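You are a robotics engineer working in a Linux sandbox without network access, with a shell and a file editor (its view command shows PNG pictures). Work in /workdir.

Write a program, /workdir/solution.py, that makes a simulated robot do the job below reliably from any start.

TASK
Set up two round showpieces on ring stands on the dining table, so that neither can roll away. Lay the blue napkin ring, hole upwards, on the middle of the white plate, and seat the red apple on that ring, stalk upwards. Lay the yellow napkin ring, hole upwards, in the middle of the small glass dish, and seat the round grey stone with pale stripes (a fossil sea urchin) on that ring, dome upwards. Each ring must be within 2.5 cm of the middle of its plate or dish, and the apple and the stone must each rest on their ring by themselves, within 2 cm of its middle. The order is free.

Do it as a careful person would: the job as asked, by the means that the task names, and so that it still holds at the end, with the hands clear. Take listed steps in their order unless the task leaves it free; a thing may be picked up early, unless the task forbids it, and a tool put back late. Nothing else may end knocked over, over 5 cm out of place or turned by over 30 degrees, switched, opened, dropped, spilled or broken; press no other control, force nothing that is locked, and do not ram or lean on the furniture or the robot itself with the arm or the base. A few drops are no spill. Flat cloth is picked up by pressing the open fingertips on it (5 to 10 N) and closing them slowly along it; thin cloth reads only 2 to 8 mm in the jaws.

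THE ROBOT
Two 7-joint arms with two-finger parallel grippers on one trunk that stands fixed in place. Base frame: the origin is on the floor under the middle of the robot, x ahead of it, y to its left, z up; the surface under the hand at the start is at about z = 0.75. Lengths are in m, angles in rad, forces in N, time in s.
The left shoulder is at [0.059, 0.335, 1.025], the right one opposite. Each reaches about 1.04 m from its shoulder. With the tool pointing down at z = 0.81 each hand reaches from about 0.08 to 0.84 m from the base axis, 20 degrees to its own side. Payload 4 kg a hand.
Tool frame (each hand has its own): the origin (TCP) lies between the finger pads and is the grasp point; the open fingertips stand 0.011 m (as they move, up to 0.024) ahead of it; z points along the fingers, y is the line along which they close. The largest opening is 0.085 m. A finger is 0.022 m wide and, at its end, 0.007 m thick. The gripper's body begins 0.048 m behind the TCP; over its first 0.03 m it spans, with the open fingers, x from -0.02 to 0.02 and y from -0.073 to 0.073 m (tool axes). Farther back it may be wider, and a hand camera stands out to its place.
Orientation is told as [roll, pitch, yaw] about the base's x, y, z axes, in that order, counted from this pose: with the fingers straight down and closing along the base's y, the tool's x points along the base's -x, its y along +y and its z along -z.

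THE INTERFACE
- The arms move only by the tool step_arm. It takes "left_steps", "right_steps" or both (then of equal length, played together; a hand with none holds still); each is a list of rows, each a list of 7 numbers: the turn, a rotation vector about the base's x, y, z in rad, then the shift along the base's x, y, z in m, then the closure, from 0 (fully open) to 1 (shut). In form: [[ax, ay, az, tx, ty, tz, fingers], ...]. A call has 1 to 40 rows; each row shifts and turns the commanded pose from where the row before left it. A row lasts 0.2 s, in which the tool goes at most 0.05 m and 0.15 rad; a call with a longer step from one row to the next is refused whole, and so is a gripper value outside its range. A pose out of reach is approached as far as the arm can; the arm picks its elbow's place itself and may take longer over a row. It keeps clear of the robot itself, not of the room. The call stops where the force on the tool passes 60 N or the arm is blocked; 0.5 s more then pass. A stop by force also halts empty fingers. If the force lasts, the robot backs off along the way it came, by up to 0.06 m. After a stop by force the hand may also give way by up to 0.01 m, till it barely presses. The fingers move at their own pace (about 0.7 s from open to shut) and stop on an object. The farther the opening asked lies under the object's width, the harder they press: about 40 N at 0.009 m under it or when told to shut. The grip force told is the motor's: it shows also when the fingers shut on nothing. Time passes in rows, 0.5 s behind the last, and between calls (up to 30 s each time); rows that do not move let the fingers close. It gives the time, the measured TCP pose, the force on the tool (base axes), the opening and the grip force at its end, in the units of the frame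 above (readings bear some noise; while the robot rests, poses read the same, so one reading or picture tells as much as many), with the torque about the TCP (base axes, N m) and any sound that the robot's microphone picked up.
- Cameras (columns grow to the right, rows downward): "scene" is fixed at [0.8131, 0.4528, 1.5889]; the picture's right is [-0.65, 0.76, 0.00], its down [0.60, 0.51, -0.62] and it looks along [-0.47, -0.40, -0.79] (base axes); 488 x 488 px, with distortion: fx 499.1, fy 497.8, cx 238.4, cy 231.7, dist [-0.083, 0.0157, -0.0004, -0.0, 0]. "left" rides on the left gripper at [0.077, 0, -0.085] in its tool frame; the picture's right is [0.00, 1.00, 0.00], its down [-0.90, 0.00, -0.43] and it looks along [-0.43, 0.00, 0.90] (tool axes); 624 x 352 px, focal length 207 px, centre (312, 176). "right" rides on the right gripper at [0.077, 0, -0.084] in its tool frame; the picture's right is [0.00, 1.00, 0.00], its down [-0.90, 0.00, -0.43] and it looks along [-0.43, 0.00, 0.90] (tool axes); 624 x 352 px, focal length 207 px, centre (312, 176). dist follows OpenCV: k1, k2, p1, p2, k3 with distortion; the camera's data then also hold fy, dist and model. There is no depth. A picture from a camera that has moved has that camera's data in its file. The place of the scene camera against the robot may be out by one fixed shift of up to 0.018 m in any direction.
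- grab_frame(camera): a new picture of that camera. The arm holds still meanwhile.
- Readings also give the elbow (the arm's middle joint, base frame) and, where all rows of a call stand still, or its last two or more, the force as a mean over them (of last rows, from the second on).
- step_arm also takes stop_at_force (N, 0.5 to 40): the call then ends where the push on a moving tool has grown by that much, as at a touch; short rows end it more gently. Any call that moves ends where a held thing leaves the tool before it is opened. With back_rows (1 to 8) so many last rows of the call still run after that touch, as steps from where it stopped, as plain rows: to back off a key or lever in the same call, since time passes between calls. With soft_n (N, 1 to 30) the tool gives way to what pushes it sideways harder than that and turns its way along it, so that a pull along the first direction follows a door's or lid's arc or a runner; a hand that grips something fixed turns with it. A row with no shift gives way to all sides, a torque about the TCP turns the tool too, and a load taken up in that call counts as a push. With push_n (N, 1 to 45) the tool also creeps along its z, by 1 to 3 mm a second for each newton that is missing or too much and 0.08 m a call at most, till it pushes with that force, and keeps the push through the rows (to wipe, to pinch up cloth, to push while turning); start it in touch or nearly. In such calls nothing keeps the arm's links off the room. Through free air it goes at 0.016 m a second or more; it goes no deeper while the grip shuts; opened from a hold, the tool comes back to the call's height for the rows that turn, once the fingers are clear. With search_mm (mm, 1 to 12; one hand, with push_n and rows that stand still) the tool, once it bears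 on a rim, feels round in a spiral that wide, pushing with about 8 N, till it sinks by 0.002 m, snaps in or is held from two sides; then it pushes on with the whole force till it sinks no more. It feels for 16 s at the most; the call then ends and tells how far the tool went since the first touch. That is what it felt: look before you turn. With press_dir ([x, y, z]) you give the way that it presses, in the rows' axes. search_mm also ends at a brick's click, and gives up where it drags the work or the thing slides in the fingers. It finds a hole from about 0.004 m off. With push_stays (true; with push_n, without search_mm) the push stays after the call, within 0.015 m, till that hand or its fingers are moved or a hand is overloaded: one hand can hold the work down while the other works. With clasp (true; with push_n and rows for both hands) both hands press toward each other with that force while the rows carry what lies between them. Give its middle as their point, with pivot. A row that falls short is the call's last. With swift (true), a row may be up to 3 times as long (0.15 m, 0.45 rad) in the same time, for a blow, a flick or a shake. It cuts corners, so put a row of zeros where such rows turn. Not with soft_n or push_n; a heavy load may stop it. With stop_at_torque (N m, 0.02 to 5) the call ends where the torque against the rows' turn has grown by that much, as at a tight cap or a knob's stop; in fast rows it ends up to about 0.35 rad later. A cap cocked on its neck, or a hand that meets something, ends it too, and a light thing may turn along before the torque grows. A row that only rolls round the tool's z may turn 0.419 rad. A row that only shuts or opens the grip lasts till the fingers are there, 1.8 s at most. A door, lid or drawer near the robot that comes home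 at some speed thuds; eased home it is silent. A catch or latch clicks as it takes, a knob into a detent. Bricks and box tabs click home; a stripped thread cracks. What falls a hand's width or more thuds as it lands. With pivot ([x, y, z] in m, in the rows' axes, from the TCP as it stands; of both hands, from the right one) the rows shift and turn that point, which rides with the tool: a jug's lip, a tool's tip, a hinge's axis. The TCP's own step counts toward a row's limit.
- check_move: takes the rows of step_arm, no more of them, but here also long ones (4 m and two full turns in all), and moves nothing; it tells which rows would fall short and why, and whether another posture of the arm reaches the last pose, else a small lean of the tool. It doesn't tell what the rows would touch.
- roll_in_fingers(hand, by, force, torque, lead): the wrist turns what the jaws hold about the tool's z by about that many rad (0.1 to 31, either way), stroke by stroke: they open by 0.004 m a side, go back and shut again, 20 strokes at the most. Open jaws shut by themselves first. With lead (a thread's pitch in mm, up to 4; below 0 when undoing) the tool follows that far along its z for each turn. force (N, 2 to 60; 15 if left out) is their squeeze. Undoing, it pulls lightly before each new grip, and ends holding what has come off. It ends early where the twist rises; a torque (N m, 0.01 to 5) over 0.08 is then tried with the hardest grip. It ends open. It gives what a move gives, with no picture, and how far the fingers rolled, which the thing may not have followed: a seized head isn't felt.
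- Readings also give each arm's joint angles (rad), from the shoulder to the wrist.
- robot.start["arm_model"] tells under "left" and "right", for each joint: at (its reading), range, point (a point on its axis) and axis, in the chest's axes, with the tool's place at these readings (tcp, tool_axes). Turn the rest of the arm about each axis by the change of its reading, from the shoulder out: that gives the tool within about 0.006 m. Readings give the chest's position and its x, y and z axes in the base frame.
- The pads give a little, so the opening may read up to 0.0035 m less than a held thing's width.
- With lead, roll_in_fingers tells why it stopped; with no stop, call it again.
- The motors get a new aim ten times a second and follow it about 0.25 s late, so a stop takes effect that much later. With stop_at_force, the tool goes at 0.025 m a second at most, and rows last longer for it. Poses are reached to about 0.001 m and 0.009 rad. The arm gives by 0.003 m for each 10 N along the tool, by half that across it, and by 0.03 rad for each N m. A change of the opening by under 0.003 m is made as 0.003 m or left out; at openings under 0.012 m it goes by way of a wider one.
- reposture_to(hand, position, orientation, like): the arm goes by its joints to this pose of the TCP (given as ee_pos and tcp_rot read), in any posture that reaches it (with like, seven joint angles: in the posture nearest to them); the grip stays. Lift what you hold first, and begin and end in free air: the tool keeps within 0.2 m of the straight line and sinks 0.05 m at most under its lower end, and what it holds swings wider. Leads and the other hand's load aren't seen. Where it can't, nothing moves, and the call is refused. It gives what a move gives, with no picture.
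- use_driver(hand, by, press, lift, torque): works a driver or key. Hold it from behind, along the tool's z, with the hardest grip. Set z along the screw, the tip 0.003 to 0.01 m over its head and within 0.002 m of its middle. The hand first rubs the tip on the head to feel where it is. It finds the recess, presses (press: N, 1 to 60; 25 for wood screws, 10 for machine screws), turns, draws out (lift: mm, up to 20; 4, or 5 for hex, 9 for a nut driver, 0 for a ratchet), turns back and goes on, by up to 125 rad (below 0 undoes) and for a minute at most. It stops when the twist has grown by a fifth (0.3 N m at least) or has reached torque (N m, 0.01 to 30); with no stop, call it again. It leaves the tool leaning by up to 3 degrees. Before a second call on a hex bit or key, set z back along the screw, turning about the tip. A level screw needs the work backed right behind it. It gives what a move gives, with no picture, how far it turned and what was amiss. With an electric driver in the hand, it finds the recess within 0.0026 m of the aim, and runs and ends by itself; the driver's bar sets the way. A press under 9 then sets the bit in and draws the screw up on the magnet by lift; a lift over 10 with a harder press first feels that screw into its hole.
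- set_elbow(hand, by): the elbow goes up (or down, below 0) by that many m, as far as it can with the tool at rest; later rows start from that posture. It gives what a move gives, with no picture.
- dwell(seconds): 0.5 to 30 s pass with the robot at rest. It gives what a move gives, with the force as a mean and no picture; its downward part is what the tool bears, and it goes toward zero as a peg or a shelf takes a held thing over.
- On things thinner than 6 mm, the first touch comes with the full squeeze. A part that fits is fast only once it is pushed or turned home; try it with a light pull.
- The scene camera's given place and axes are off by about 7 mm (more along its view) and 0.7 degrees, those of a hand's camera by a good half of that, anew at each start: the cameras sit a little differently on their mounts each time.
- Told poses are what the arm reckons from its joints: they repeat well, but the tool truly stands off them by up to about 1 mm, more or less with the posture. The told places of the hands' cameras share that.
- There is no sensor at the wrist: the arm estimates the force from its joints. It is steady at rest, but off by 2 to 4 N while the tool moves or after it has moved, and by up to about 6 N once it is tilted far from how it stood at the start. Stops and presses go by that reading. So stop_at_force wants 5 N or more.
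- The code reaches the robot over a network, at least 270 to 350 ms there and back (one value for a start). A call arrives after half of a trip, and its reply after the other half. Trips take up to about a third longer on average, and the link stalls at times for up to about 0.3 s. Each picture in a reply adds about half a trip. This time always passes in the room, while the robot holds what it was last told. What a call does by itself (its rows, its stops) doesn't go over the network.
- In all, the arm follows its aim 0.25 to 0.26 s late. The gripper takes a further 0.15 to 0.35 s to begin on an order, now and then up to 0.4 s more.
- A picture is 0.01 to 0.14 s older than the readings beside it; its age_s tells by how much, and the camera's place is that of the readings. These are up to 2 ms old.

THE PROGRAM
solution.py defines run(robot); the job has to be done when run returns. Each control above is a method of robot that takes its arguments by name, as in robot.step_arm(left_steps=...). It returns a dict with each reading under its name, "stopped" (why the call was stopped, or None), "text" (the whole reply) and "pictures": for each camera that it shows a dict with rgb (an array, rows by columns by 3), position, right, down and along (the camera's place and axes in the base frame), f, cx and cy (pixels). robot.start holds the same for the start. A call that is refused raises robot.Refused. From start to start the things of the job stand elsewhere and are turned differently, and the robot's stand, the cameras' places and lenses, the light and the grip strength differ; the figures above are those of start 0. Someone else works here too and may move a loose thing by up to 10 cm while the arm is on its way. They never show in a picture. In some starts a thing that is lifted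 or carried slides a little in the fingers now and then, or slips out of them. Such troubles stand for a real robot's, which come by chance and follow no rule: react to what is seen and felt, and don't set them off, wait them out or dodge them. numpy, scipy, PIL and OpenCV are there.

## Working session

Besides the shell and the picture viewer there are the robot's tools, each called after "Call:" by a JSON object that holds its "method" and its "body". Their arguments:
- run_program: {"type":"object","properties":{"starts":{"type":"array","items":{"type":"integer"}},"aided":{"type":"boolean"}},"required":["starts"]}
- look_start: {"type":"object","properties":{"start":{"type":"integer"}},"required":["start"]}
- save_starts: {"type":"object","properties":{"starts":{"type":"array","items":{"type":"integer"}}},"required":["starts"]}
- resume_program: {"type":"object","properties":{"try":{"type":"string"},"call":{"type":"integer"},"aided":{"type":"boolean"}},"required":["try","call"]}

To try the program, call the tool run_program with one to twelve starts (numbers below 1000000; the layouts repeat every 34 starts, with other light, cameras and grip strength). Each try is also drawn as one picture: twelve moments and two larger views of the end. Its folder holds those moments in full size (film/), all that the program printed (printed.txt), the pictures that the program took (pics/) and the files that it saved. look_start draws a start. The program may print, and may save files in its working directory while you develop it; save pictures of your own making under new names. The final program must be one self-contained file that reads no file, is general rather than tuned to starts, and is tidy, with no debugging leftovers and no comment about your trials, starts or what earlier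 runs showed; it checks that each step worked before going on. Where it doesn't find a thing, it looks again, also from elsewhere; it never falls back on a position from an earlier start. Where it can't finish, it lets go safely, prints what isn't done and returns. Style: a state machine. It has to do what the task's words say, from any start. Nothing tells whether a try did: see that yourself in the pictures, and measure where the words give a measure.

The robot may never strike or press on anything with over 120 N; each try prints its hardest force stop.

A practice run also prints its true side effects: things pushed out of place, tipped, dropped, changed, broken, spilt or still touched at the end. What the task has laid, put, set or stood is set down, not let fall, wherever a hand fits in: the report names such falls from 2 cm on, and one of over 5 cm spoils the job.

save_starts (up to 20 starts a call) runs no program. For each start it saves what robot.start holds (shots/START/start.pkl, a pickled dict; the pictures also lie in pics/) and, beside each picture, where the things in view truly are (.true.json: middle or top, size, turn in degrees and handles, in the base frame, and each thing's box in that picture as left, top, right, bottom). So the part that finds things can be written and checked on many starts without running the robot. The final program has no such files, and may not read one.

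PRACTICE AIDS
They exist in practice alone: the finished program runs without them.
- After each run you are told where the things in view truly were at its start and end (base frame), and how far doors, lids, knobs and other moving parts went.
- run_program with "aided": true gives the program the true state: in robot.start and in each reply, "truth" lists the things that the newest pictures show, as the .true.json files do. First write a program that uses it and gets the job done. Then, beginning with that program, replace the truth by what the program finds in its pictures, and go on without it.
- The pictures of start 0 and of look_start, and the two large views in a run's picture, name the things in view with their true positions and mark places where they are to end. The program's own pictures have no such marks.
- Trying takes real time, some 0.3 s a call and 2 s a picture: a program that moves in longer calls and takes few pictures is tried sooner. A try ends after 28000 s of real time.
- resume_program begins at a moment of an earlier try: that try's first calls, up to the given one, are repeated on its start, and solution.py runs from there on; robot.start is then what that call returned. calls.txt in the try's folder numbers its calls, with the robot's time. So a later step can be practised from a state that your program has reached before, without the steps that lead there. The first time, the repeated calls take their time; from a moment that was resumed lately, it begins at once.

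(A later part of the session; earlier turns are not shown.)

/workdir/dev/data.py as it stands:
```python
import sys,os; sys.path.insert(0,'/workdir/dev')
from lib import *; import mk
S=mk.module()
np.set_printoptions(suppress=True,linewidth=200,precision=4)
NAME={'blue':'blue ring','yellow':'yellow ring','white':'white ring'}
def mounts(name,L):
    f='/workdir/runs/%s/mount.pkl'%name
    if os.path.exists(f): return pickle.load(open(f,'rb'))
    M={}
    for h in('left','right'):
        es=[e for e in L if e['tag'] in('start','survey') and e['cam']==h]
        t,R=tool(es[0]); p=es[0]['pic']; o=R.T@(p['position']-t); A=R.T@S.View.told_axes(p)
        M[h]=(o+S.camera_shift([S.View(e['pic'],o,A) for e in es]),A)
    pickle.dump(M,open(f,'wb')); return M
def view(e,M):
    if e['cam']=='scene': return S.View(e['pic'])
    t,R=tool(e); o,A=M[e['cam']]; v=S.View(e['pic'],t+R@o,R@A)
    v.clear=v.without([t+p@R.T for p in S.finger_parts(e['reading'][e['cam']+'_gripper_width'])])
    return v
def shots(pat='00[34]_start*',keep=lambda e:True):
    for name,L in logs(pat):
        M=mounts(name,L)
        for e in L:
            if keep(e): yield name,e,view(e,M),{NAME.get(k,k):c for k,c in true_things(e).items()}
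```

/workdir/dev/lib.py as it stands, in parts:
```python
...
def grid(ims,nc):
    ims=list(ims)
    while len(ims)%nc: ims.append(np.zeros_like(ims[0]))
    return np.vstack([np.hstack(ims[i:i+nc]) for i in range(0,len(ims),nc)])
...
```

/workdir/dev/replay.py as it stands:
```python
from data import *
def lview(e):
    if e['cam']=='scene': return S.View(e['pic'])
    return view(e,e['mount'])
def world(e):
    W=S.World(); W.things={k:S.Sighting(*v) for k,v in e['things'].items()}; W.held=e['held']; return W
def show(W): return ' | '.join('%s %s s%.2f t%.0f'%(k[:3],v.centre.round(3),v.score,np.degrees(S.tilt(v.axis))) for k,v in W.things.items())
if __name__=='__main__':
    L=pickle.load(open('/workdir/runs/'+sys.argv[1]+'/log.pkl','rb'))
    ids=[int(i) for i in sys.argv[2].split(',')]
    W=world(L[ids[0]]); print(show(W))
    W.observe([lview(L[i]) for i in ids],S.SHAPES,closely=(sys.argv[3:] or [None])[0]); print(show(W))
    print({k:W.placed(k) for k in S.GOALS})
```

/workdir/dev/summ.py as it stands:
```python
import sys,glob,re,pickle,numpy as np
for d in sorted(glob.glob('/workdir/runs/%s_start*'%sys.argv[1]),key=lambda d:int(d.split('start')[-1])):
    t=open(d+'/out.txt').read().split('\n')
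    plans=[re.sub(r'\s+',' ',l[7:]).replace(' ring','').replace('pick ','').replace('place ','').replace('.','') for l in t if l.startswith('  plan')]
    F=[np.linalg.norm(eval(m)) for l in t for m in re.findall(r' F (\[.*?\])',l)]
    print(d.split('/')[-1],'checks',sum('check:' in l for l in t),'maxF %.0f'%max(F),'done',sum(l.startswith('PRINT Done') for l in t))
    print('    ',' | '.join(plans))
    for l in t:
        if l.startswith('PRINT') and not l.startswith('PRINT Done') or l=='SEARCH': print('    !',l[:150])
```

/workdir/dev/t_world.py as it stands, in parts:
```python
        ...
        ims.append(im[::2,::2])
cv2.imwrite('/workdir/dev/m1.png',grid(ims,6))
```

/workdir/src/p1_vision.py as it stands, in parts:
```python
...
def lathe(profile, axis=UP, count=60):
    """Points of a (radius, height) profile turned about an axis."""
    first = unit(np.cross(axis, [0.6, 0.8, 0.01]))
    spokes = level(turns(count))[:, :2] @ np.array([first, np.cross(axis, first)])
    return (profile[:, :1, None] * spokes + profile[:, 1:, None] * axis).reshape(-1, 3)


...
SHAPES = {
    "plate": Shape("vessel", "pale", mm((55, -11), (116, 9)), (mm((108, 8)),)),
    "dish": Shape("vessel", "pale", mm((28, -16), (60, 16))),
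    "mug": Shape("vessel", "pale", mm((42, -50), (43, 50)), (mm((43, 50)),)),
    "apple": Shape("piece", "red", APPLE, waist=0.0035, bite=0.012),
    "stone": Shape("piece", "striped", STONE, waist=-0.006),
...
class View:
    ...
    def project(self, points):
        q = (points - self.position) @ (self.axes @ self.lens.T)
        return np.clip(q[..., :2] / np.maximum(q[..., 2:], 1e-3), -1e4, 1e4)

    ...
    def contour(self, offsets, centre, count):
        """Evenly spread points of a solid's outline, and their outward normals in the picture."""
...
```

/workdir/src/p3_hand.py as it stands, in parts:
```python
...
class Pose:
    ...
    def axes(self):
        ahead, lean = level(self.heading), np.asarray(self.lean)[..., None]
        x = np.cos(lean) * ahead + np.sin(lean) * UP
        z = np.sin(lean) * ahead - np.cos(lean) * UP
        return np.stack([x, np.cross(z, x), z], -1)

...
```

Call:
{"method": "run_program", "body": {"starts": [0,1,2,3,4,5,6,7,9,12], "aided": true}}

```text
start 0: the program ran to its end; ended at 157 s after 98 calls; force stops 0; side effects: none; picture: runs/011_start0/film.png
truly, at the start (base frame, m): napkin ring middle [0.45, -0.25, 0.763], turned 90.0 degrees; table plate top [0.455, 0.04, 0.755], turned 90.0 degrees; apple middle [0.64, 0.18, 0.787], turned 90.0 degrees; napkin ring middle [0.539, 0.381, 0.763], turned -102.0 degrees; table dish top [0.64, 0.18, 0.754], turned 90.0 degrees; fossil sea urchin middle [0.67, 0.03, 0.763], turned 90.0 degrees; chequered mug middle [0.556, -0.127, 0.8], turned -70.0 degrees; glass dish middle [0.64, 0.18, 0.766], turned 90.0 degrees; dinner plate middle [0.455, 0.04, 0.761], turned 90.0 degrees; napkin ring middle [0.6, -0.3, 0.763], turned 90.0 degrees
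truly, at the end (base frame, m): napkin ring middle [0.457, 0.04, 0.768], turned 121.0 degrees; table plate top [0.455, 0.04, 0.755], turned 90.0 degrees; apple middle [0.46, 0.04, 0.814], turned 92.0 degrees; napkin ring middle [0.64, 0.18, 0.767], turned -128.0 degrees; table dish top [0.64, 0.18, 0.754], turned 90.0 degrees; fossil sea urchin middle [0.642, 0.179, 0.793], turned 101.0 degrees; napkin ring middle [0.6, -0.3, 0.763], turned 90.0 degrees; chequered mug middle [0.556, -0.127, 0.8], turned -70.0 degrees; glass dish middle [0.64, 0.18, 0.766], turned 90.0 degrees; dinner plate middle [0.455, 0.04, 0.761], turned 90.0 degrees
Done: the blue ring stands on the plate.
Done: the apple stands on the blue ring.
Done: the yellow ring stands on the dish.
Done: the stone stands on the yellow ring.

start 1: the program ran to its end; ended at 156 s after 104 calls; force stops 0; side effects: none; picture: runs/011_start1/film.png
truly, at the start (base frame, m): napkin ring middle [0.45, -0.3, 0.763], turned 90.0 degrees; table plate top [0.455, -0.01, 0.755], turned 90.0 degrees; apple middle [0.64, 0.13, 0.787], turned 90.0 degrees; napkin ring middle [0.397, 0.33, 0.763], turned 90.0 degrees; table dish top [0.64, 0.13, 0.754], turned 90.0 degrees; fossil sea urchin middle [0.67, -0.02, 0.763], turned 90.0 degrees; chequered mug middle [0.556, -0.177, 0.8], turned -70.0 degrees; glass dish middle [0.64, 0.13, 0.766], turned 90.0 degrees; napkin ring middle [0.6, -0.35, 0.763], turned 90.0 degrees; dinner plate middle [0.455, -0.01, 0.761], turned 90.0 degrees
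truly, at the end (base frame, m): napkin ring middle [0.455, -0.009, 0.768], turned 108.0 degrees; table plate top [0.455, -0.01, 0.755], turned 90.0 degrees; apple middle [0.459, -0.011, 0.814], turned 93.0 degrees; napkin ring middle [0.64, 0.129, 0.767], turned 72.0 degrees; table dish top [0.64, 0.13, 0.754], turned 90.0 degrees; fossil sea urchin middle [0.64, 0.129, 0.793], turned 100.0 degrees; chequered mug middle [0.556, -0.177, 0.8], turned -70.0 degrees; napkin ring middle [0.6, -0.35, 0.763], turned 90.0 degrees; glass dish middle [0.64, 0.13, 0.766], turned 90.0 degrees; dinner plate middle [0.455, -0.01, 0.761], turned 90.0 degrees
Done: the blue ring stands on the plate.
Done: the apple stands on the blue ring.
Done: the yellow ring stands on the dish.
Done: the stone stands on the yellow ring.

start 2: the program ran to its end; ended at 156 s after 103 calls; force stops 0; side effects: none; picture: runs/011_start2/film.png
truly, at the start (base frame, m): napkin ring middle [0.45, -0.3, 0.763], turned 90.0 degrees; table plate top [0.455, -0.01, 0.755], turned 90.0 degrees; apple middle [0.64, 0.13, 0.787], turned 90.0 degrees; napkin ring middle [0.524, 0.341, 0.763], turned -81.0 degrees; table dish top [0.64, 0.13, 0.754], turned 90.0 degrees; fossil sea urchin middle [0.67, -0.02, 0.763], turned 90.0 degrees; chequered mug middle [0.556, -0.177, 0.8], turned -70.0 degrees; glass dish middle [0.64, 0.13, 0.766], turned 90.0 degrees; dinner plate middle [0.455, -0.01, 0.761], turned 90.0 degrees; napkin ring middle [0.6, -0.35, 0.763], turned 90.0 degrees
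truly, at the end (base frame, m): napkin ring middle [0.454, -0.009, 0.768], turned 124.0 degrees; table plate top [0.455, -0.01, 0.755], turned 90.0 degrees; apple middle [0.458, -0.012, 0.814], turned 105.0 degrees; napkin ring middle [0.64, 0.13, 0.767], turned -100.0 degrees; table dish top [0.64, 0.13, 0.754], turned 90.0 degrees; fossil sea urchin middle [0.638, 0.131, 0.793], turned 100.0 degrees; chequered mug middle [0.556, -0.177, 0.8], turned -70.0 degrees; napkin ring middle [0.6, -0.35, 0.763], turned 90.0 degrees; glass dish middle [0.64, 0.13, 0.766], turned 90.0 degrees; dinner plate middle [0.455, -0.01, 0.761], turned 90.0 degrees
Done: the blue ring stands on the plate.
Done: the apple stands on the blue ring.
Done: the yellow ring stands on the dish.
Done: the stone stands on the yellow ring.

start 3: the program ran to its end; ended at 152 s after 98 calls; force stops 0; side effects: none; picture: runs/011_start3/film.png
truly, at the start (base frame, m): napkin ring middle [0.45, -0.3, 0.763], turned 90.0 degrees; table plate top [0.455, -0.01, 0.755], turned 90.0 degrees; apple middle [0.64, 0.13, 0.787], turned 90.0 degrees; napkin ring middle [0.556, 0.268, 0.763], turned 37.0 degrees; table dish top [0.64, 0.13, 0.754], turned 90.0 degrees; fossil sea urchin middle [0.67, -0.02, 0.763], turned 90.0 degrees; chequered mug middle [0.556, -0.177, 0.8], turned -70.0 degrees; napkin ring middle [0.6, -0.35, 0.763], turned 90.0 degrees; dinner plate middle [0.455, -0.01, 0.761], turned 90.0 degrees; glass dish middle [0.64, 0.13, 0.766], turned 90.0 degrees
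truly, at the end (base frame, m): napkin ring middle [0.457, -0.013, 0.768], turned 124.0 degrees; table plate top [0.455, -0.01, 0.755], turned 90.0 degrees; apple middle [0.459, -0.012, 0.814], turned 81.0 degrees; napkin ring middle [0.641, 0.131, 0.767], turned 25.0 degrees; table dish top [0.64, 0.13, 0.754], turned 90.0 degrees; fossil sea urchin middle [0.642, 0.131, 0.793], turned 101.0 degrees; chequered mug middle [0.556, -0.177, 0.8], turned -70.0 degrees; napkin ring middle [0.6, -0.35, 0.763], turned 90.0 degrees; glass dish middle [0.64, 0.13, 0.766], turned 90.0 degrees; dinner plate middle [0.455, -0.01, 0.761], turned 90.0 degrees
Done: the blue ring stands on the plate.
Done: the apple stands on the blue ring.
Done: the yellow ring stands on the dish.
Done: the stone stands on the yellow ring.

start 4: the program ran to its end; ended at 196 s after 131 calls; force stops 0; side effects: none; picture: runs/011_start4/film.png
truly, at the start (base frame, m): napkin ring middle [0.45, -0.3, 0.763], turned 90.0 degrees; table plate top [0.455, -0.01, 0.755], turned 90.0 degrees; apple middle [0.64, 0.13, 0.787], turned 90.0 degrees; napkin ring middle [0.571, 0.271, 0.763], turned 18.0 degrees; table dish top [0.64, 0.13, 0.754], turned 90.0 degrees; fossil sea urchin middle [0.67, -0.02, 0.763], turned 90.0 degrees; chequered mug middle [0.556, -0.177, 0.8], turned -70.0 degrees; glass dish middle [0.64, 0.13, 0.766], turned 90.0 degrees; napkin ring middle [0.6, -0.35, 0.763], turned 90.0 degrees; dinner plate middle [0.455, -0.01, 0.761], turned 90.0 degrees
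truly, at the end (base frame, m): napkin ring middle [0.457, -0.01, 0.768], turned 124.0 degrees; table plate top [0.455, -0.01, 0.755], turned 90.0 degrees; apple middle [0.457, -0.009, 0.814], turned 57.0 degrees; napkin ring middle [0.642, 0.129, 0.767], turned 4.0 degrees; table dish top [0.64, 0.13, 0.754], turned 90.0 degrees; fossil sea urchin middle [0.643, 0.128, 0.793], turned 100.0 degrees; chequered mug middle [0.556, -0.177, 0.8], turned -70.0 degrees; napkin ring middle [0.6, -0.35, 0.763], turned 90.0 degrees; glass dish middle [0.64, 0.13, 0.766], turned 90.0 degrees; dinner plate middle [0.455, -0.01, 0.761], turned 90.0 degrees
Done: the blue ring stands on the plate.
Done: the apple stands on the blue ring.
Done: the yellow ring stands on the dish.
Done: the stone stands on the yellow ring.

start 5: the program ran to its end; ended at 156 s after 98 calls; force stops 0; side effects: none; picture: runs/011_start5/film.png
truly, at the start (base frame, m): napkin ring middle [0.5, -0.3, 0.763], turned 90.0 degrees; table plate top [0.505, -0.01, 0.755], turned 90.0 degrees; apple middle [0.69, 0.13, 0.787], turned 90.0 degrees; napkin ring middle [0.572, 0.223, 0.763], turned 178.0 degrees; table dish top [0.69, 0.13, 0.754], turned 90.0 degrees; fossil sea urchin middle [0.72, -0.02, 0.763], turned 90.0 degrees; glass dish middle [0.69, 0.13, 0.766], turned 90.0 degrees; chequered mug middle [0.606, -0.177, 0.8], turned -70.0 degrees; dinner plate middle [0.505, -0.01, 0.761], turned 90.0 degrees; napkin ring middle [0.65, -0.35, 0.763], turned 90.0 degrees
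truly, at the end (base frame, m): napkin ring middle [0.506, -0.01, 0.768], turned 121.0 degrees; table plate top [0.505, -0.01, 0.755], turned 90.0 degrees; apple middle [0.509, -0.012, 0.814], turned 108.0 degrees; napkin ring middle [0.692, 0.129, 0.767], turned -176.0 degrees; table dish top [0.691, 0.13, 0.754], turned 90.0 degrees; fossil sea urchin middle [0.692, 0.129, 0.793], turned 100.0 degrees; chequered mug middle [0.606, -0.177, 0.8], turned -70.0 degrees; napkin ring middle [0.65, -0.35, 0.763], turned 90.0 degrees; glass dish middle [0.691, 0.13, 0.766], turned 90.0 degrees; dinner plate middle [0.505, -0.01, 0.761], turned 90.0 degrees
Done: the blue ring stands on the plate.
Done: the apple stands on the blue ring.
Done: the yellow ring stands on the dish.
Done: the stone stands on the yellow ring.

start 6: the program ran to its end; ended at 192 s after 122 calls; force stops 0; side effects: none; picture: runs/011_start6/film.png
truly, at the start (base frame, m): napkin ring middle [0.45, -0.3, 0.763], turned 90.0 degrees; table plate top [0.455, -0.01, 0.755], turned 90.0 degrees; apple middle [0.64, 0.13, 0.787], turned 90.0 degrees; napkin ring middle [0.354, 0.249, 0.763], turned -94.0 degrees; table dish top [0.64, 0.13, 0.754], turned 90.0 degrees; fossil sea urchin middle [0.67, -0.02, 0.763], turned 90.0 degrees; chequered mug middle [0.556, -0.177, 0.8], turned -70.0 degrees; glass dish middle [0.64, 0.13, 0.766], turned 90.0 degrees; napkin ring middle [0.6, -0.35, 0.763], turned 90.0 degrees; dinner plate middle [0.455, -0.01, 0.761], turned 90.0 degrees
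truly, at the end (base frame, m): napkin ring middle [0.461, -0.009, 0.768], turned 121.0 degrees; table plate top [0.455, -0.01, 0.755], turned 90.0 degrees; apple middle [0.462, -0.008, 0.814], turned 93.0 degrees; napkin ring middle [0.642, 0.13, 0.767], turned -87.0 degrees; table dish top [0.641, 0.13, 0.754], turned 90.0 degrees; fossil sea urchin middle [0.643, 0.13, 0.793], turned 101.0 degrees; chequered mug middle [0.556, -0.177, 0.8], turned -70.0 degrees; napkin ring middle [0.6, -0.35, 0.763], turned 90.0 degrees; glass dish middle [0.641, 0.13, 0.766], turned 90.0 degrees; dinner plate middle [0.455, -0.01, 0.761], turned 90.0 degrees
CARRY: nothing is left between the fingers
Done: the blue ring stands on the plate.
Done: the apple stands on the blue ring.
Done: the yellow ring stands on the dish.
Done: the stone stands on the yellow ring.

start 7: the program ran to its end; ended at 255 s after 167 calls; force stops 0; side effects: none; picture: runs/011_start7/film.png
truly, at the start (base frame, m): napkin ring middle [0.45, -0.3, 0.763], turned 90.0 degrees; table plate top [0.455, -0.01, 0.755], turned 90.0 degrees; apple middle [0.64, 0.13, 0.787], turned 90.0 degrees; napkin ring middle [0.543, 0.265, 0.763], turned -76.0 degrees; table dish top [0.64, 0.13, 0.754], turned 90.0 degrees; fossil sea urchin middle [0.67, -0.02, 0.763], turned 90.0 degrees; chequered mug middle [0.556, -0.177, 0.8], turned -70.0 degrees; dinner plate middle [0.455, -0.01, 0.761], turned 90.0 degrees; napkin ring middle [0.6, -0.35, 0.763], turned 90.0 degrees; glass dish middle [0.64, 0.13, 0.766], turned 90.0 degrees
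truly, at the end (base frame, m): napkin ring middle [0.453, -0.01, 0.768], turned 123.0 degrees; table plate top [0.455, -0.01, 0.755], turned 90.0 degrees; apple middle [0.454, -0.009, 0.814], turned 56.0 degrees; napkin ring middle [0.64, 0.13, 0.767], turned -87.0 degrees; table dish top [0.64, 0.13, 0.754], turned 90.0 degrees; fossil sea urchin middle [0.642, 0.132, 0.793], turned 89.0 degrees; chequered mug middle [0.556, -0.177, 0.8], turned -70.0 degrees; napkin ring middle [0.6, -0.35, 0.763], turned 90.0 degrees; glass dish middle [0.64, 0.13, 0.766], turned 90.0 degrees; dinner plate middle [0.455, -0.01, 0.761], turned 90.0 degrees
SET_DOWN: nothing bears the stone
SET_DOWN: nothing bears the stone
Done: the blue ring stands on the plate.
Done: the apple stands on the blue ring.
Done: the yellow ring stands on the dish.
Done: the stone stands on the yellow ring.

start 9: the program ran to its end; ended at 233 s after 142 calls; force stops 0; side effects: none; picture: runs/011_start9/film.png
truly, at the start (base frame, m): napkin ring middle [0.45, -0.25, 0.763], turned 90.0 degrees; table plate top [0.455, 0.04, 0.755], turned 90.0 degrees; apple middle [0.64, 0.18, 0.787], turned 90.0 degrees; napkin ring middle [0.396, 0.346, 0.763], turned -76.0 degrees; table dish top [0.64, 0.18, 0.754], turned 90.0 degrees; fossil sea urchin middle [0.67, 0.03, 0.763], turned 90.0 degrees; chequered mug middle [0.556, -0.127, 0.8], turned -70.0 degrees; napkin ring middle [0.6, -0.3, 0.763], turned 90.0 degrees; dinner plate middle [0.455, 0.04, 0.761], turned 90.0 degrees; glass dish middle [0.64, 0.18, 0.766], turned 90.0 degrees
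truly, at the end (base frame, m): napkin ring middle [0.455, 0.038, 0.768], turned 150.0 degrees; table plate top [0.455, 0.04, 0.755], turned 90.0 degrees; apple middle [0.455, 0.04, 0.814], turned 100.0 degrees; napkin ring middle [0.64, 0.179, 0.767], turned -93.0 degrees; table dish top [0.64, 0.18, 0.754], turned 90.0 degrees; fossil sea urchin middle [0.642, 0.18, 0.793], turned 102.0 degrees; napkin ring middle [0.6, -0.3, 0.763], turned 90.0 degrees; chequered mug middle [0.556, -0.127, 0.8], turned -70.0 degrees; glass dish middle [0.64, 0.18, 0.766], turned 90.0 degrees; dinner plate middle [0.455, 0.04, 0.761], turned 90.0 degrees
Done: the blue ring stands on the plate.
Done: the apple stands on the blue ring.
Done: the yellow ring stands on the dish.
Done: the stone stands on the yellow ring.

start 12: the program ran to its end; ended at 187 s after 123 calls; force stops 0; side effects: none; picture: runs/011_start12/film.png
truly, at the start (base frame, m): napkin ring middle [0.6, -0.35, 0.763], turned 90.0 degrees; table plate top [0.605, -0.06, 0.755], turned 90.0 degrees; apple middle [0.79, 0.08, 0.787], turned 90.0 degrees; napkin ring middle [0.613, 0.306, 0.763], turned 83.0 degrees; table dish top [0.79, 0.08, 0.754], turned 90.0 degrees; fossil sea urchin middle [0.82, -0.07, 0.763], turned 90.0 degrees; chequered mug middle [0.706, -0.227, 0.8], turned -70.0 degrees; dinner plate middle [0.605, -0.06, 0.761], turned 90.0 degrees; glass dish middle [0.79, 0.08, 0.766], turned 90.0 degrees; napkin ring middle [0.75, -0.4, 0.763], turned 90.0 degrees
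truly, at the end (base frame, m): napkin ring middle [0.606, -0.062, 0.768], turned 125.0 degrees; table plate top [0.605, -0.06, 0.755], turned 90.0 degrees; apple middle [0.607, -0.06, 0.814], turned 74.0 degrees; napkin ring middle [0.79, 0.08, 0.767], turned 55.0 degrees; table dish top [0.79, 0.08, 0.754], turned 90.0 degrees; fossil sea urchin middle [0.79, 0.082, 0.793], turned 99.0 degrees; chequered mug middle [0.706, -0.227, 0.8], turned -70.0 degrees; dinner plate middle [0.605, -0.06, 0.761], turned 90.0 degrees; napkin ring middle [0.75, -0.4, 0.763], turned 90.0 degrees; glass dish middle [0.79, 0.08, 0.766], turned 90.0 degrees
CARRY: nothing is left between the fingers
Done: the blue ring stands on the plate.
Done: the apple stands on the blue ring.
Done: the yellow ring stands on the dish.
Done: the stone stands on the yellow ring.
```

```bash
cd /workdir && python3 dev/summ.py 011; awk '/plan stone/{f=1} f' runs/011_start7/out.txt | cut -c1-200 | head -70
```

```text
011_start0 checks 0 maxF 4 done 4
     blue -> plate right [13 10] [44 10] | apple -> blue left [-39 5] [-36 5] | yellow -> dish left [6 0] [-15 0] | stone -> yellow left [-26 15] [-15 15]
011_start1 checks 0 maxF 5 done 4
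     blue -> plate right [ 5 10] [40 10] | blue -> plate right [11 5] [40 5] | apple -> blue left [-44 5] [-41 5] | yellow -> dish left [-1 0] [-19 0] | stone -> yellow left [-30 15] [-20 15]
011_start2 checks 0 maxF 3 done 4
     blue -> plate right [ 5 10] [40 10] | apple -> blue left [-56 5] [-41 5] | yellow -> dish left [1 0] [-19 0] | stone -> yellow left [-30 15] [-19 15]
011_start3 checks 0 maxF 5 done 4
     blue -> plate right [ 5 10] [39 10] | apple -> blue left [-31 5] [-41 5] | yellow -> dish left [-8 0] [-19 0] | stone -> yellow left [-30 15] [-19 15]
011_start4 checks 0 maxF 4 done 4
     blue -> plate right [ 5 10] [39 10] | apple -> blue left [-20 0] [-41 0] | apple -> [078 002 075] left [4 0] [-12 55] | apple -> blue left [-32 0] [-41 0] | apple -> [078 002 075] left [-56 -5] [-12 55] | apple -> blue left [-32 0] [-41 0] | apple -> [078 002 075] left [-32 -5] [-12 55] | apple -> blue left [-8 0] [-41 0] | yellow -> dish left [-7 0] [-20 0] | stone -> yellow left [-30 15] [-20 15]
011_start5 checks 0 maxF 4 done 4
     blue -> plate right [ 5 10] [36 10] | apple -> blue left [-54 5] [-38 5] | yellow -> dish left [-12 0] [-18 0] | stone -> yellow left [-28 15] [-18 15]
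011_start6 checks 0 maxF 4 done 4
     blue -> plate right [ 5 10] [39 10] | blue -> plate right [ 8 10] [39 10] | apple -> blue left [-44 5] [-41 5] | yellow -> dish left [-16 0] [-19 0] | yellow -> dish left [-18 0] [-19 0] | stone -> yellow left [-30 15] [-19 15]
    ! PRINT CARRY: nothing is left between the fingers
011_start7 checks 0 maxF 4 done 4
     blue -> plate right [ 6 10] [39 10] | apple -> blue left [-19 5] [-41 5] | apple -> [078 002 075] left [-31 -5] [-12 55] | apple -> blue left [17 0] [-41 0] | apple -> [078 002 075] left [17 -5] [-12 55] | apple -> blue left [-31 0] [-41 0] | apple -> [078 002 075] left [-55 0] [-12 55] | apple -> blue left [-7 0] [-41 0] | yellow -> dish left [-8 0] [-19 0] | stone -> yellow left [-30 15] [-19 15] | stone -> yellow right [33 0] [39 10] | stone -> yellow right [29 15] [39 15]
    ! PRINT SET_DOWN: nothing bears the stone
    ! PRINT SET_DOWN: nothing bears the stone
011_start9 checks 0 maxF 5 done 4
     blue -> plate right [12 10] [43 10] | blue -> plate right [ 1 10] [44 10] | apple -> blue left [-39 5] [-37 5] | apple -> [05 026 075] left [81 -5] [-46 55] | apple -> [05 026 075] left [-51 5] [-10 20] | apple -> blue left [-10 10] [-37 10] | yellow -> dish left [2 0] [-15 0] | stone -> yellow left [-27 15] [-15 15]
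    ! SEARCH
011_start12 checks 0 maxF 3 done 4
     blue -> plate right [-1 10] [27 10] | apple -> blue left [-19 15] [-36 15] | yellow -> dish left [-3 15] [-19 15] | yellow -> [07 018 075] left [-82 -20] [-14 40] | yellow -> dish left [ 3 15] [-19 15] | yellow -> dish left [-7 15] [-19 15] | stone -> yellow left [-28 35] [-19 35]
    ! PRINT CARRY: nothing is left between the fingers
  plan stone -> yellow ring left pick [-30.  15.] place [-19.  15.]
APPROACH
   160.6 l n5 [ 0.6682 -0.018   0.8955] err [ 0.1 -0.2  0.5] F [-0.3, -0.7, 1.1] w 0.0585 0.0 
  #44 obs 0.2s mug:[ 0.547 -0.162  0.8  ] s0.58 t0 | stone:[ 0.671 -0.02   0.764] s0.82 t0 e[1 0 0]/0
   163.3 l n5 [ 0.6668 -0.018   0.8134] err [-0.9 -0.  -0.7] F [-1.2, 0.2, 1.7] w 0.0585 0.1 
  #45 obs 0.3s stone:[ 0.639 -0.111  0.764] s0.80 t0 e[ 1 -1  0]/0
CHOOSE
   166.1 l n5 [ 0.6675 -0.0177  0.8957] err [0.7 0.3 0.7] F [0.3, -1.7, 0.4] w 0.0588 0.0 
   171.2 l n20 [0.4486 0.5006 1.0496] err [-1.4  0.6 -0.4] F [-2.6, -2.7, 0.3] w 0.0851 0.0 
  plan stone -> yellow ring right pick [33.  0.] place [39. 10.]
APPROACH
   175.5 r n16 [ 0.6382 -0.1099  0.8946] err [-0.3  1.  -0.4] F [-0.3, -1.8, 0.2] w 0.0585 0.1 
  #46 obs 0.2s mug:[ 0.543 -0.161  0.8  ] s0.58 t0 | stone:[ 0.637 -0.109  0.764] s0.76 t0 e[-1  1  0]/0
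   178.2 r n5 [ 0.6376 -0.1097  0.8127] err [ 0.8 -0.5  0.8] F [0.8, -0.1, 1.1] w 0.0585 0.1 
  #47 obs 0.1s stone:[ 0.638 -0.11   0.764] s0.78 t0 e[0 0 0]/0
   181.3 r n8 [ 0.6374 -0.1098  0.7736] err [-0.4  0.1 -0.6] F [0.4, 0.1, 0.9] w 0.0585 0.1 
  #48 obs 0.1s stone:[ 0.638 -0.11   0.764] s0.75 t0 e[0 0 0]/0
GRASP
   183.3 r n1 [ 0.6379 -0.1096  0.775 ] err [0.5 0.2 1.4] F [-0.7, -0.1, 1.8] w 0.0407 42.8 
  #49 in hand [-0.1 -0.6 11.5] stone:[ 0.637 -0.109  0.764] s0.71 t0 e[-1  0  0]/0
CARRY
   185.8 r n6 [ 0.6368 -0.1094  0.8861] err [-1.1  0.2 -1. ] F [-0.7, -1.1, -0.8] w 0.0407 43.0 
   188.8 r n11 [0.609  0.1031 0.8869] err [ 0.9  0.  -0.2] F [0.4, 1.5, -0.2] w 0.0407 43.1 
  #50 in hand [-2.9  3.2 15. ] stone:[0.611 0.101 0.872] s0.39 t10 e[ 1 -4 -4]/10
  #50 obs 0.0s yellow:[0.639 0.13  0.767] s0.77 t0 e[-1  0  0]/0
SET_DOWN
   190.8 r n3 [0.6371 0.1332 0.8876] err [-0.1  0.1  0.7] F [-0.2, -0.7, 1.2] w 0.0407 42.8 
  #51 in hand [-11.1  -0.8  21.5] stone:[0.631 0.129 0.864] s0.54 t10 e[ -7  -5 -11]/10
   192.9 r n4 [0.6454 0.134  0.8289] err [ 0.3 -0.3 -0.3] F [0.3, -0.4, -0.6] w 0.0407 42.9 
   197.7 r n20 [0.6453 0.1342 0.8092] err [ 0.2 -0.1  0. ] F [1.0, -1.1, 1.5] w 0.0407 43.0 
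PRINT SET_DOWN: nothing bears the stone
RECOVER
CARRY
   199.9 r n2 [0.6448 0.1339 0.8334] err [-0.5 -0.3 -0.7] F [0.6, -0.2, -1.3] w 0.0407 43.2 
   202.1 r n7 [0.7057 0.0215 0.8353] err [ 0.8 -0.3  1.2] F [-0.5, 0.8, 0.1] w 0.0411 43.2 
  #52 in hand [-15.9  -0.3  24.4] stone:[0.698 0.018 0.807] s0.49 t16 e[-10  -4 -18]/17
  #52 obs 0.0s yellow:[0.638 0.132 0.767] s0.84 t0 e[-2  2  0]/0
SET_DOWN
   203.7 r n1 [0.7076 0.0247 0.8347] err [-0.5  0.6 -0.6] F [0.7, 0.4, 0.4] w 0.0411 42.9 
  #53 in hand [-15.9  -0.3  24.4] stone:[0.699 0.021 0.807] s0.48 t15 e[-11  -4 -18]/16
   205.4 r n2 [0.708  0.0241 0.8042] err [-0.1  0.  -0.7] F [0.6, -0.1, 0.0] w 0.0411 42.7 
   210.3 r n20 [0.7076 0.0237 0.7847] err [-0.5 -0.4 -0.2] F [0.2, 0.5, 0.7] w 0.0411 42.6 
PRINT SET_DOWN: nothing bears the stone
RECOVER
   212.8 r n10 [0.7085 0.0243 0.7777] err [ 0.9  0.6 12.7] F [0.4, 0.8, 1.7] w 0.0411 43.0 stopped in row 8 (right hand): the force on the tool changed by as much as was asked; the commanded pose now 
RELEASE
   214.4 r n1 [0.7078 0.0239 0.7776] err [-0.7 -0.4 -0.1] F [0.2, 0.5, 1.2] w 0.0585 0.0 
   215.5 r n2 [0.7082 0.0239 0.7976] err [0.4 0.  0. ] F [0.1, 0.8, 1.0] w 0.0585 0.0 
   217.3 r n5 [0.7076 0.0246 0.8943] err [-0.6  0.7 -0.7] F [-0.3, 1.2, -2.1] w 0.0585 0.0 
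  #54 obs 0.1s stone:[0.71  0.029 0.764] s0.79 t0 e[-1  1  0]/0
CHOOSE
  plan stone -> yellow ring right pick [29. 15.] place [39. 15.]
APPROACH
   219.4 r n1 [0.7072 0.0265 0.8951] err [ 0.5 -0.8  0.1] F [0.0, 1.0, 0.3] w 0.0585 0.1 
  #55 obs 0.1s stone:[0.71  0.029 0.764] s0.78 t0 e[-1  1  0]/0
   221.8 r n5 [0.7069 0.0272 0.8142] err [-0.3  0.2  0.1] F [-0.3, -0.8, 1.1] w 0.0585 0.2 
  #56 obs 0.1s stone:[0.711 0.028 0.764] s0.80 t0 e[0 0 0]/0
   224.9 r n8 [0.7078 0.0276 0.777 ] err [-0.   0.8  0.7] F [0.2, 0.0, 1.2] w 0.0585 0.1 
  #57 obs 0.1s stone:[0.711 0.028 0.764] s0.76 t0 e[0 0 0]/0
GRASP
   227.0 r n1 [0.7079 0.0274 0.7772] err [ 0.1 -0.2  0.2] F [0.2, -0.2, 1.9] w 0.0411 42.7 
  #58 in hand [-0.4 -0.6 12.7] stone:[0.71  0.029 0.765] s0.68 t0 e[0 0 1]/0
CARRY
   229.2 r n3 [0.708  0.027  0.8257] err [ 0.1 -0.4 -0.3] F [-0.2, -0.5, 0.2] w 0.0411 42.7 
   231.5 r n7 [0.6042 0.1044 0.826 ] err [0.1 0.6 0. ] F [-0.5, 0.4, -1.0] w 0.0411 42.6 
  #59 in hand [-0.7 -0.2 12.6] stone:[0.606 0.106 0.814] s0.50 t0 e[0 0 2]/1
  #59 obs 0.0s dish:[0.64  0.131 0.766] s0.83 t0 e[0 1 0]/0 | yellow:[0.64  0.13  0.767] s0.80 t0 e[0 0 0]/0
SET_DOWN
   233.4 r n3 [0.6374 0.1282 0.8259] err [-0.2 -0.3 -0.1] F [1.3, -1.4, -0.5] w 0.0411 42.9 
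  #60 in hand [-3.7 -0.4 17.5] stone:[0.638 0.129 0.808] s0.52 t1 e[-1 -1 -4]/1
```

```bash
cd /workdir && cat > dev/crops.py <<'E'
from replay import *
# usage: run ids name
L=pickle.load(open('/workdir/runs/'+sys.argv[1]+'/log.pkl','rb')); name=sys.argv[3]
TN={'apple':'apple','stone':'fossil sea urchin'}
ims=[]
for i in map(int,sys.argv[2].split(',')):
    e=L[i]; v=lview(e); ts=[t for t in e['truth'] if t['name']==TN.get(name,'napkin ring')]
    ref=e['things'].get(name,(v.position,))[0]
    t=min(ts,key=lambda t:np.linalg.norm(t['centre']-ref)); c=np.array(t['centre'])
    u=v.project(c); half=S.SHAPES[name].radius*1.7*v.lens[0,0]/((c-v.position)@v.axes[:,2]); k=150/half
    M=np.array([[k,0,150-k*u[0]],[0,k,150-k*u[1]]]); im=cv2.warpAffine(e['pic']['rgb'][...,::-1],M,(300,300),flags=cv2.INTER_CUBIC)
    nx=L[min(i+1,len(L)-1)]['things'].get(name)
    if nx and len(sys.argv)>4:
        p,_=v.contour(S.lathe(S.SHAPES[name].body,nx[1]),nx[0],40)
        for q in v.project(nx[0]+p): cv2.circle(im,tuple(int(a) for a in M@[*q,1]),1,(0,255,0),-1)
        q=v.project(nx[0]+nx[1]*S.SHAPES[name].body[-1,1]); cv2.circle(im,tuple(int(a) for a in M@[*q,1]),3,(255,255,0),1)
    cv2.putText(im,'%d t%s'%(i,t['tilt']),(5,20),0,0.6,(0,255,255),2); ims.append(im)
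cv2.imwrite('/workdir/dev/m1.png',grid(ims,min(5,len(ims))))
E
python3 dev/crops.py 011_start7 48,49,50,51,52,53,58,59,60,61 stone 1; awk '/plan apple/{f=1} /plan yellow/{f=0} f' runs/011_start9/out.txt | grep -v "^   " | cut -c1-200 | head -60
```

```text
  plan apple -> blue ring left pick [-39.   5.] place [-37.   5.]
APPROACH
  #21 obs 0.3s dish:[0.64  0.181 0.766] s0.88 t0 e[0 1 0]/0 | apple:[0.64  0.181 0.786] s0.88 t0 e[ 0  1 -1]/0 | stone:[0.67  0.031 0.764] s0.77 t0 e[0 1 0]/0
  #22 obs 0.0s apple:[0.64  0.18  0.786] s0.87 t0 e[ 0  0 -1]/0
  #23 obs 0.0s apple:[0.64  0.18  0.787] s0.79 t178 e[0 0 0]/0
CHOOSE
  plan apple -> [0.5  0.26 0.75] left pick [81. -5.] place [-46.  55.]
APPROACH
  #24 obs 0.4s dish:[0.64  0.181 0.766] s0.83 t0 e[0 1 0]/0 | apple:[0.641 0.181 0.79 ] s0.87 t15 e[1 1 3]/0
CHOOSE
  plan apple -> [0.5  0.26 0.75] left pick [-51.   5.] place [-10.  20.]
APPROACH
  #25 obs 0.3s dish:[0.641 0.18  0.766] s0.87 t0 e[1 0 0]/0 | apple:[0.64  0.181 0.786] s0.88 t0 e[ 0  1 -1]/0 | stone:[0.67  0.03  0.764] s0.73 t0 e[0 0 0]/0
  #26 obs 0.0s apple:[0.64  0.18  0.786] s0.86 t0 e[ 0  0 -1]/0
  #27 obs 0.0s apple:[0.64  0.18  0.786] s0.81 t0 e[ 0  0 -1]/0
GRASP
  #28 in hand [-0.6  1.1  8. ] apple:[0.639 0.18  0.785] s0.81 t0 e[-1  0 -2]/0
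CARRY
  #29 in hand [0.2 0.2 6.8] apple:[0.5   0.261 0.899] s0.79 t15 e[ 1 -1  1]/14
  #29 obs 0.3s 
SET_DOWN
  #30 in hand [-0.3  0.   8.1] apple:[0.5   0.26  0.897] s0.79 t15 e[ 0  0 -1]/13
  #31 in hand [ 0.7 -0.3 10. ] apple:[0.502 0.26  0.788] s0.79 t15 e[ 1 -1  0]/15
RELEASE
  #32 obs 0.3s apple:[0.508 0.257 0.782] s0.84 t0 e[ 0  0 -1]/0 | yellow:[0.395 0.348 0.763] s0.88 t0 e[-1  2  0]/0
CHOOSE
  plan apple -> blue ring left pick [-10.  10.] place [-37.  10.]
APPROACH
  #33 obs 0.3s apple:[0.507 0.258 0.782] s0.83 t0 e[-1  1 -1]/0 | yellow:[0.394 0.348 0.763] s0.88 t0 e[-2  2  0]/0
  #34 obs 0.0s apple:[0.507 0.257 0.782] s0.81 t0 e[-1  0 -1]/0
  #35 obs 0.0s apple:[0.509 0.256 0.782] s0.81 t0 e[ 1 -1 -1]/0
GRASP
  #36 in hand [1.2 0.7 8.1] apple:[0.51  0.256 0.782] s0.82 t0 e[ 2 -1 -1]/0
CARRY
  #37 in hand [-1.1  0.4  9.1] apple:[0.408 0.073 0.896] s0.76 t0 e[ 0  0 -1]/0
  #37 obs 0.1s plate:[0.455 0.04  0.761] s0.80 t0 e[0 0 0]/0 | blue:[0.455 0.039 0.768] s0.84 t0 e[0 1 0]/0
SET_DOWN
  #38 in hand [-0.4  0.5  9.2] apple:[0.455 0.039 0.895] s0.78 t0 e[ 1  0 -2]/0
  #39 in hand [-2.3 -0.  10.2] apple:[0.454 0.041 0.811] s0.76 t0 e[-1  1 -3]/0
RELEASE
  #40 obs 0.1s plate:[0.455 0.04  0.761] s0.72 t0 e[0 0 0]/0 | apple:[0.455 0.04  0.814] s0.82 t0 e[0 0 0]/0
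CHOOSE
```

View /workdir/dev/m1.png

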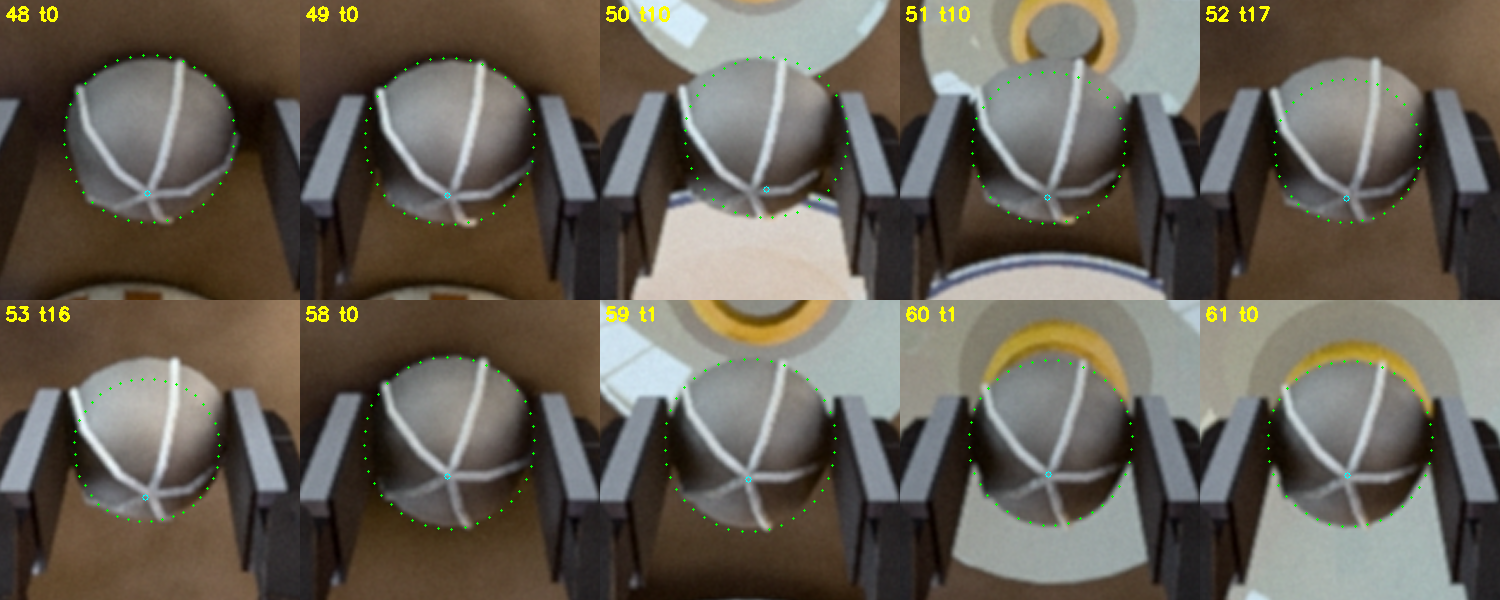

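```bash
cd /workdir && awk '/plan apple/{f=1} /plan yellow/{f=0} f' runs/011_start4/out.txt | grep -E "obs|plan" | sed 's/|.*apple/ apple/' | cut -c1-150 | head -22; python3 dev/crops.py 011_start9 21,22,23,24,25,26,27,32,33,34 apple 1; cp dev/m1.png dev/m2.png; python3 dev/crops.py 011_start4 18,19,20,21,22,23,24,25,26,27 apple 1; python3 -c "
import cv2,numpy as np
cv2.imwrite('/workdir/dev/m1.png',np.vstack([cv2.imread('/workdir/dev/m2.png'),cv2.imread('/workdir/dev/m1.png')]))"
```

```text
  plan apple -> blue ring left pick [-20.   0.] place [-41.   0.]
  #16 obs 0.5s dish:[0.639 0.128 0.766] s0.83 t0 e[-1 -2  0]/0  apple:[0.64  0.129 0.786] s0.81 t0 e[ 0 -1 -1]/0 | stone:[ 0.669 -0.022  0.764] s0.65 
  #17 obs 0.0s apple:[0.64  0.128 0.786] s0.81 t0 e[ 0 -2 -1]/0
  #18 obs 0.0s apple:[0.641 0.129 0.787] s0.78 t179 e[ 1 -1  0]/0
  plan apple -> [0.78 0.02 0.75] left pick [4. 0.] place [-12.  55.]
  #19 obs 0.8s dish:[0.64  0.129 0.766] s0.84 t0 e[ 0 -1  0]/0  apple:[0.639 0.129 0.786] s0.84 t0 e[-1 -1 -1]/0 | stone:[ 0.67  -0.023  0.764] s0.65 
  plan apple -> blue ring left pick [-32.   0.] place [-41.   0.]
  #20 obs 0.5s dish:[0.639 0.128 0.766] s0.85 t0 e[-1 -2  0]/0  apple:[0.64  0.129 0.786] s0.79 t0 e[ 0 -1 -1]/0 | stone:[ 0.669 -0.022  0.764] s0.67 
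  #21 obs 0.0s apple:[0.64  0.129 0.786] s0.79 t0 e[ 0 -1 -1]/0
  #22 obs 0.0s apple:[0.64  0.129 0.787] s0.76 t178 e[ 0 -1  0]/0
  plan apple -> [0.78 0.02 0.75] left pick [-56.  -5.] place [-12.  55.]
  #23 obs 0.3s dish:[0.639 0.128 0.766] s0.82 t0 e[-1 -2  0]/0  apple:[0.639 0.128 0.786] s0.81 t0 e[-1 -2 -1]/0 | yellow:[0.569 0.27  0.763] s0.67 t0
  plan apple -> blue ring left pick [-32.   0.] place [-41.   0.]
  #24 obs 0.6s dish:[0.639 0.129 0.766] s0.84 t0 e[-1 -1  0]/0  apple:[0.639 0.129 0.786] s0.80 t0 e[-1 -1 -1]/0 | stone:[ 0.669 -0.021  0.764] s0.65 
  #25 obs 0.0s apple:[0.64  0.128 0.786] s0.79 t0 e[ 0 -2 -1]/0
  #26 obs 0.0s apple:[0.64  0.128 0.787] s0.75 t177 e[ 0 -2  0]/0
  plan apple -> [0.78 0.02 0.75] left pick [-32.  -5.] place [-12.  55.]
  #27 obs 0.6s dish:[0.639 0.129 0.766] s0.84 t0 e[-1 -1  0]/0  apple:[0.64  0.129 0.786] s0.80 t0 e[ 0 -1 -1]/0 | stone:[ 0.669 -0.021  0.764] s0.69 
  plan apple -> blue ring left pick [-8.  0.] place [-41.   0.]
  #28 obs 0.3s dish:[0.64  0.128 0.766] s0.83 t0 e[ 0 -2  0]/0  apple:[0.64  0.128 0.786] s0.82 t0 e[ 0 -2 -1]/0 | stone:[ 0.67  -0.022  0.764] s0.66 
  #29 obs 0.0s apple:[0.64  0.129 0.786] s0.83 t0 e[ 0 -1 -1]/0
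  #30 obs 0.0s apple:[0.641 0.128 0.786] s0.83 t0 e[ 1 -2 -1]/0
```

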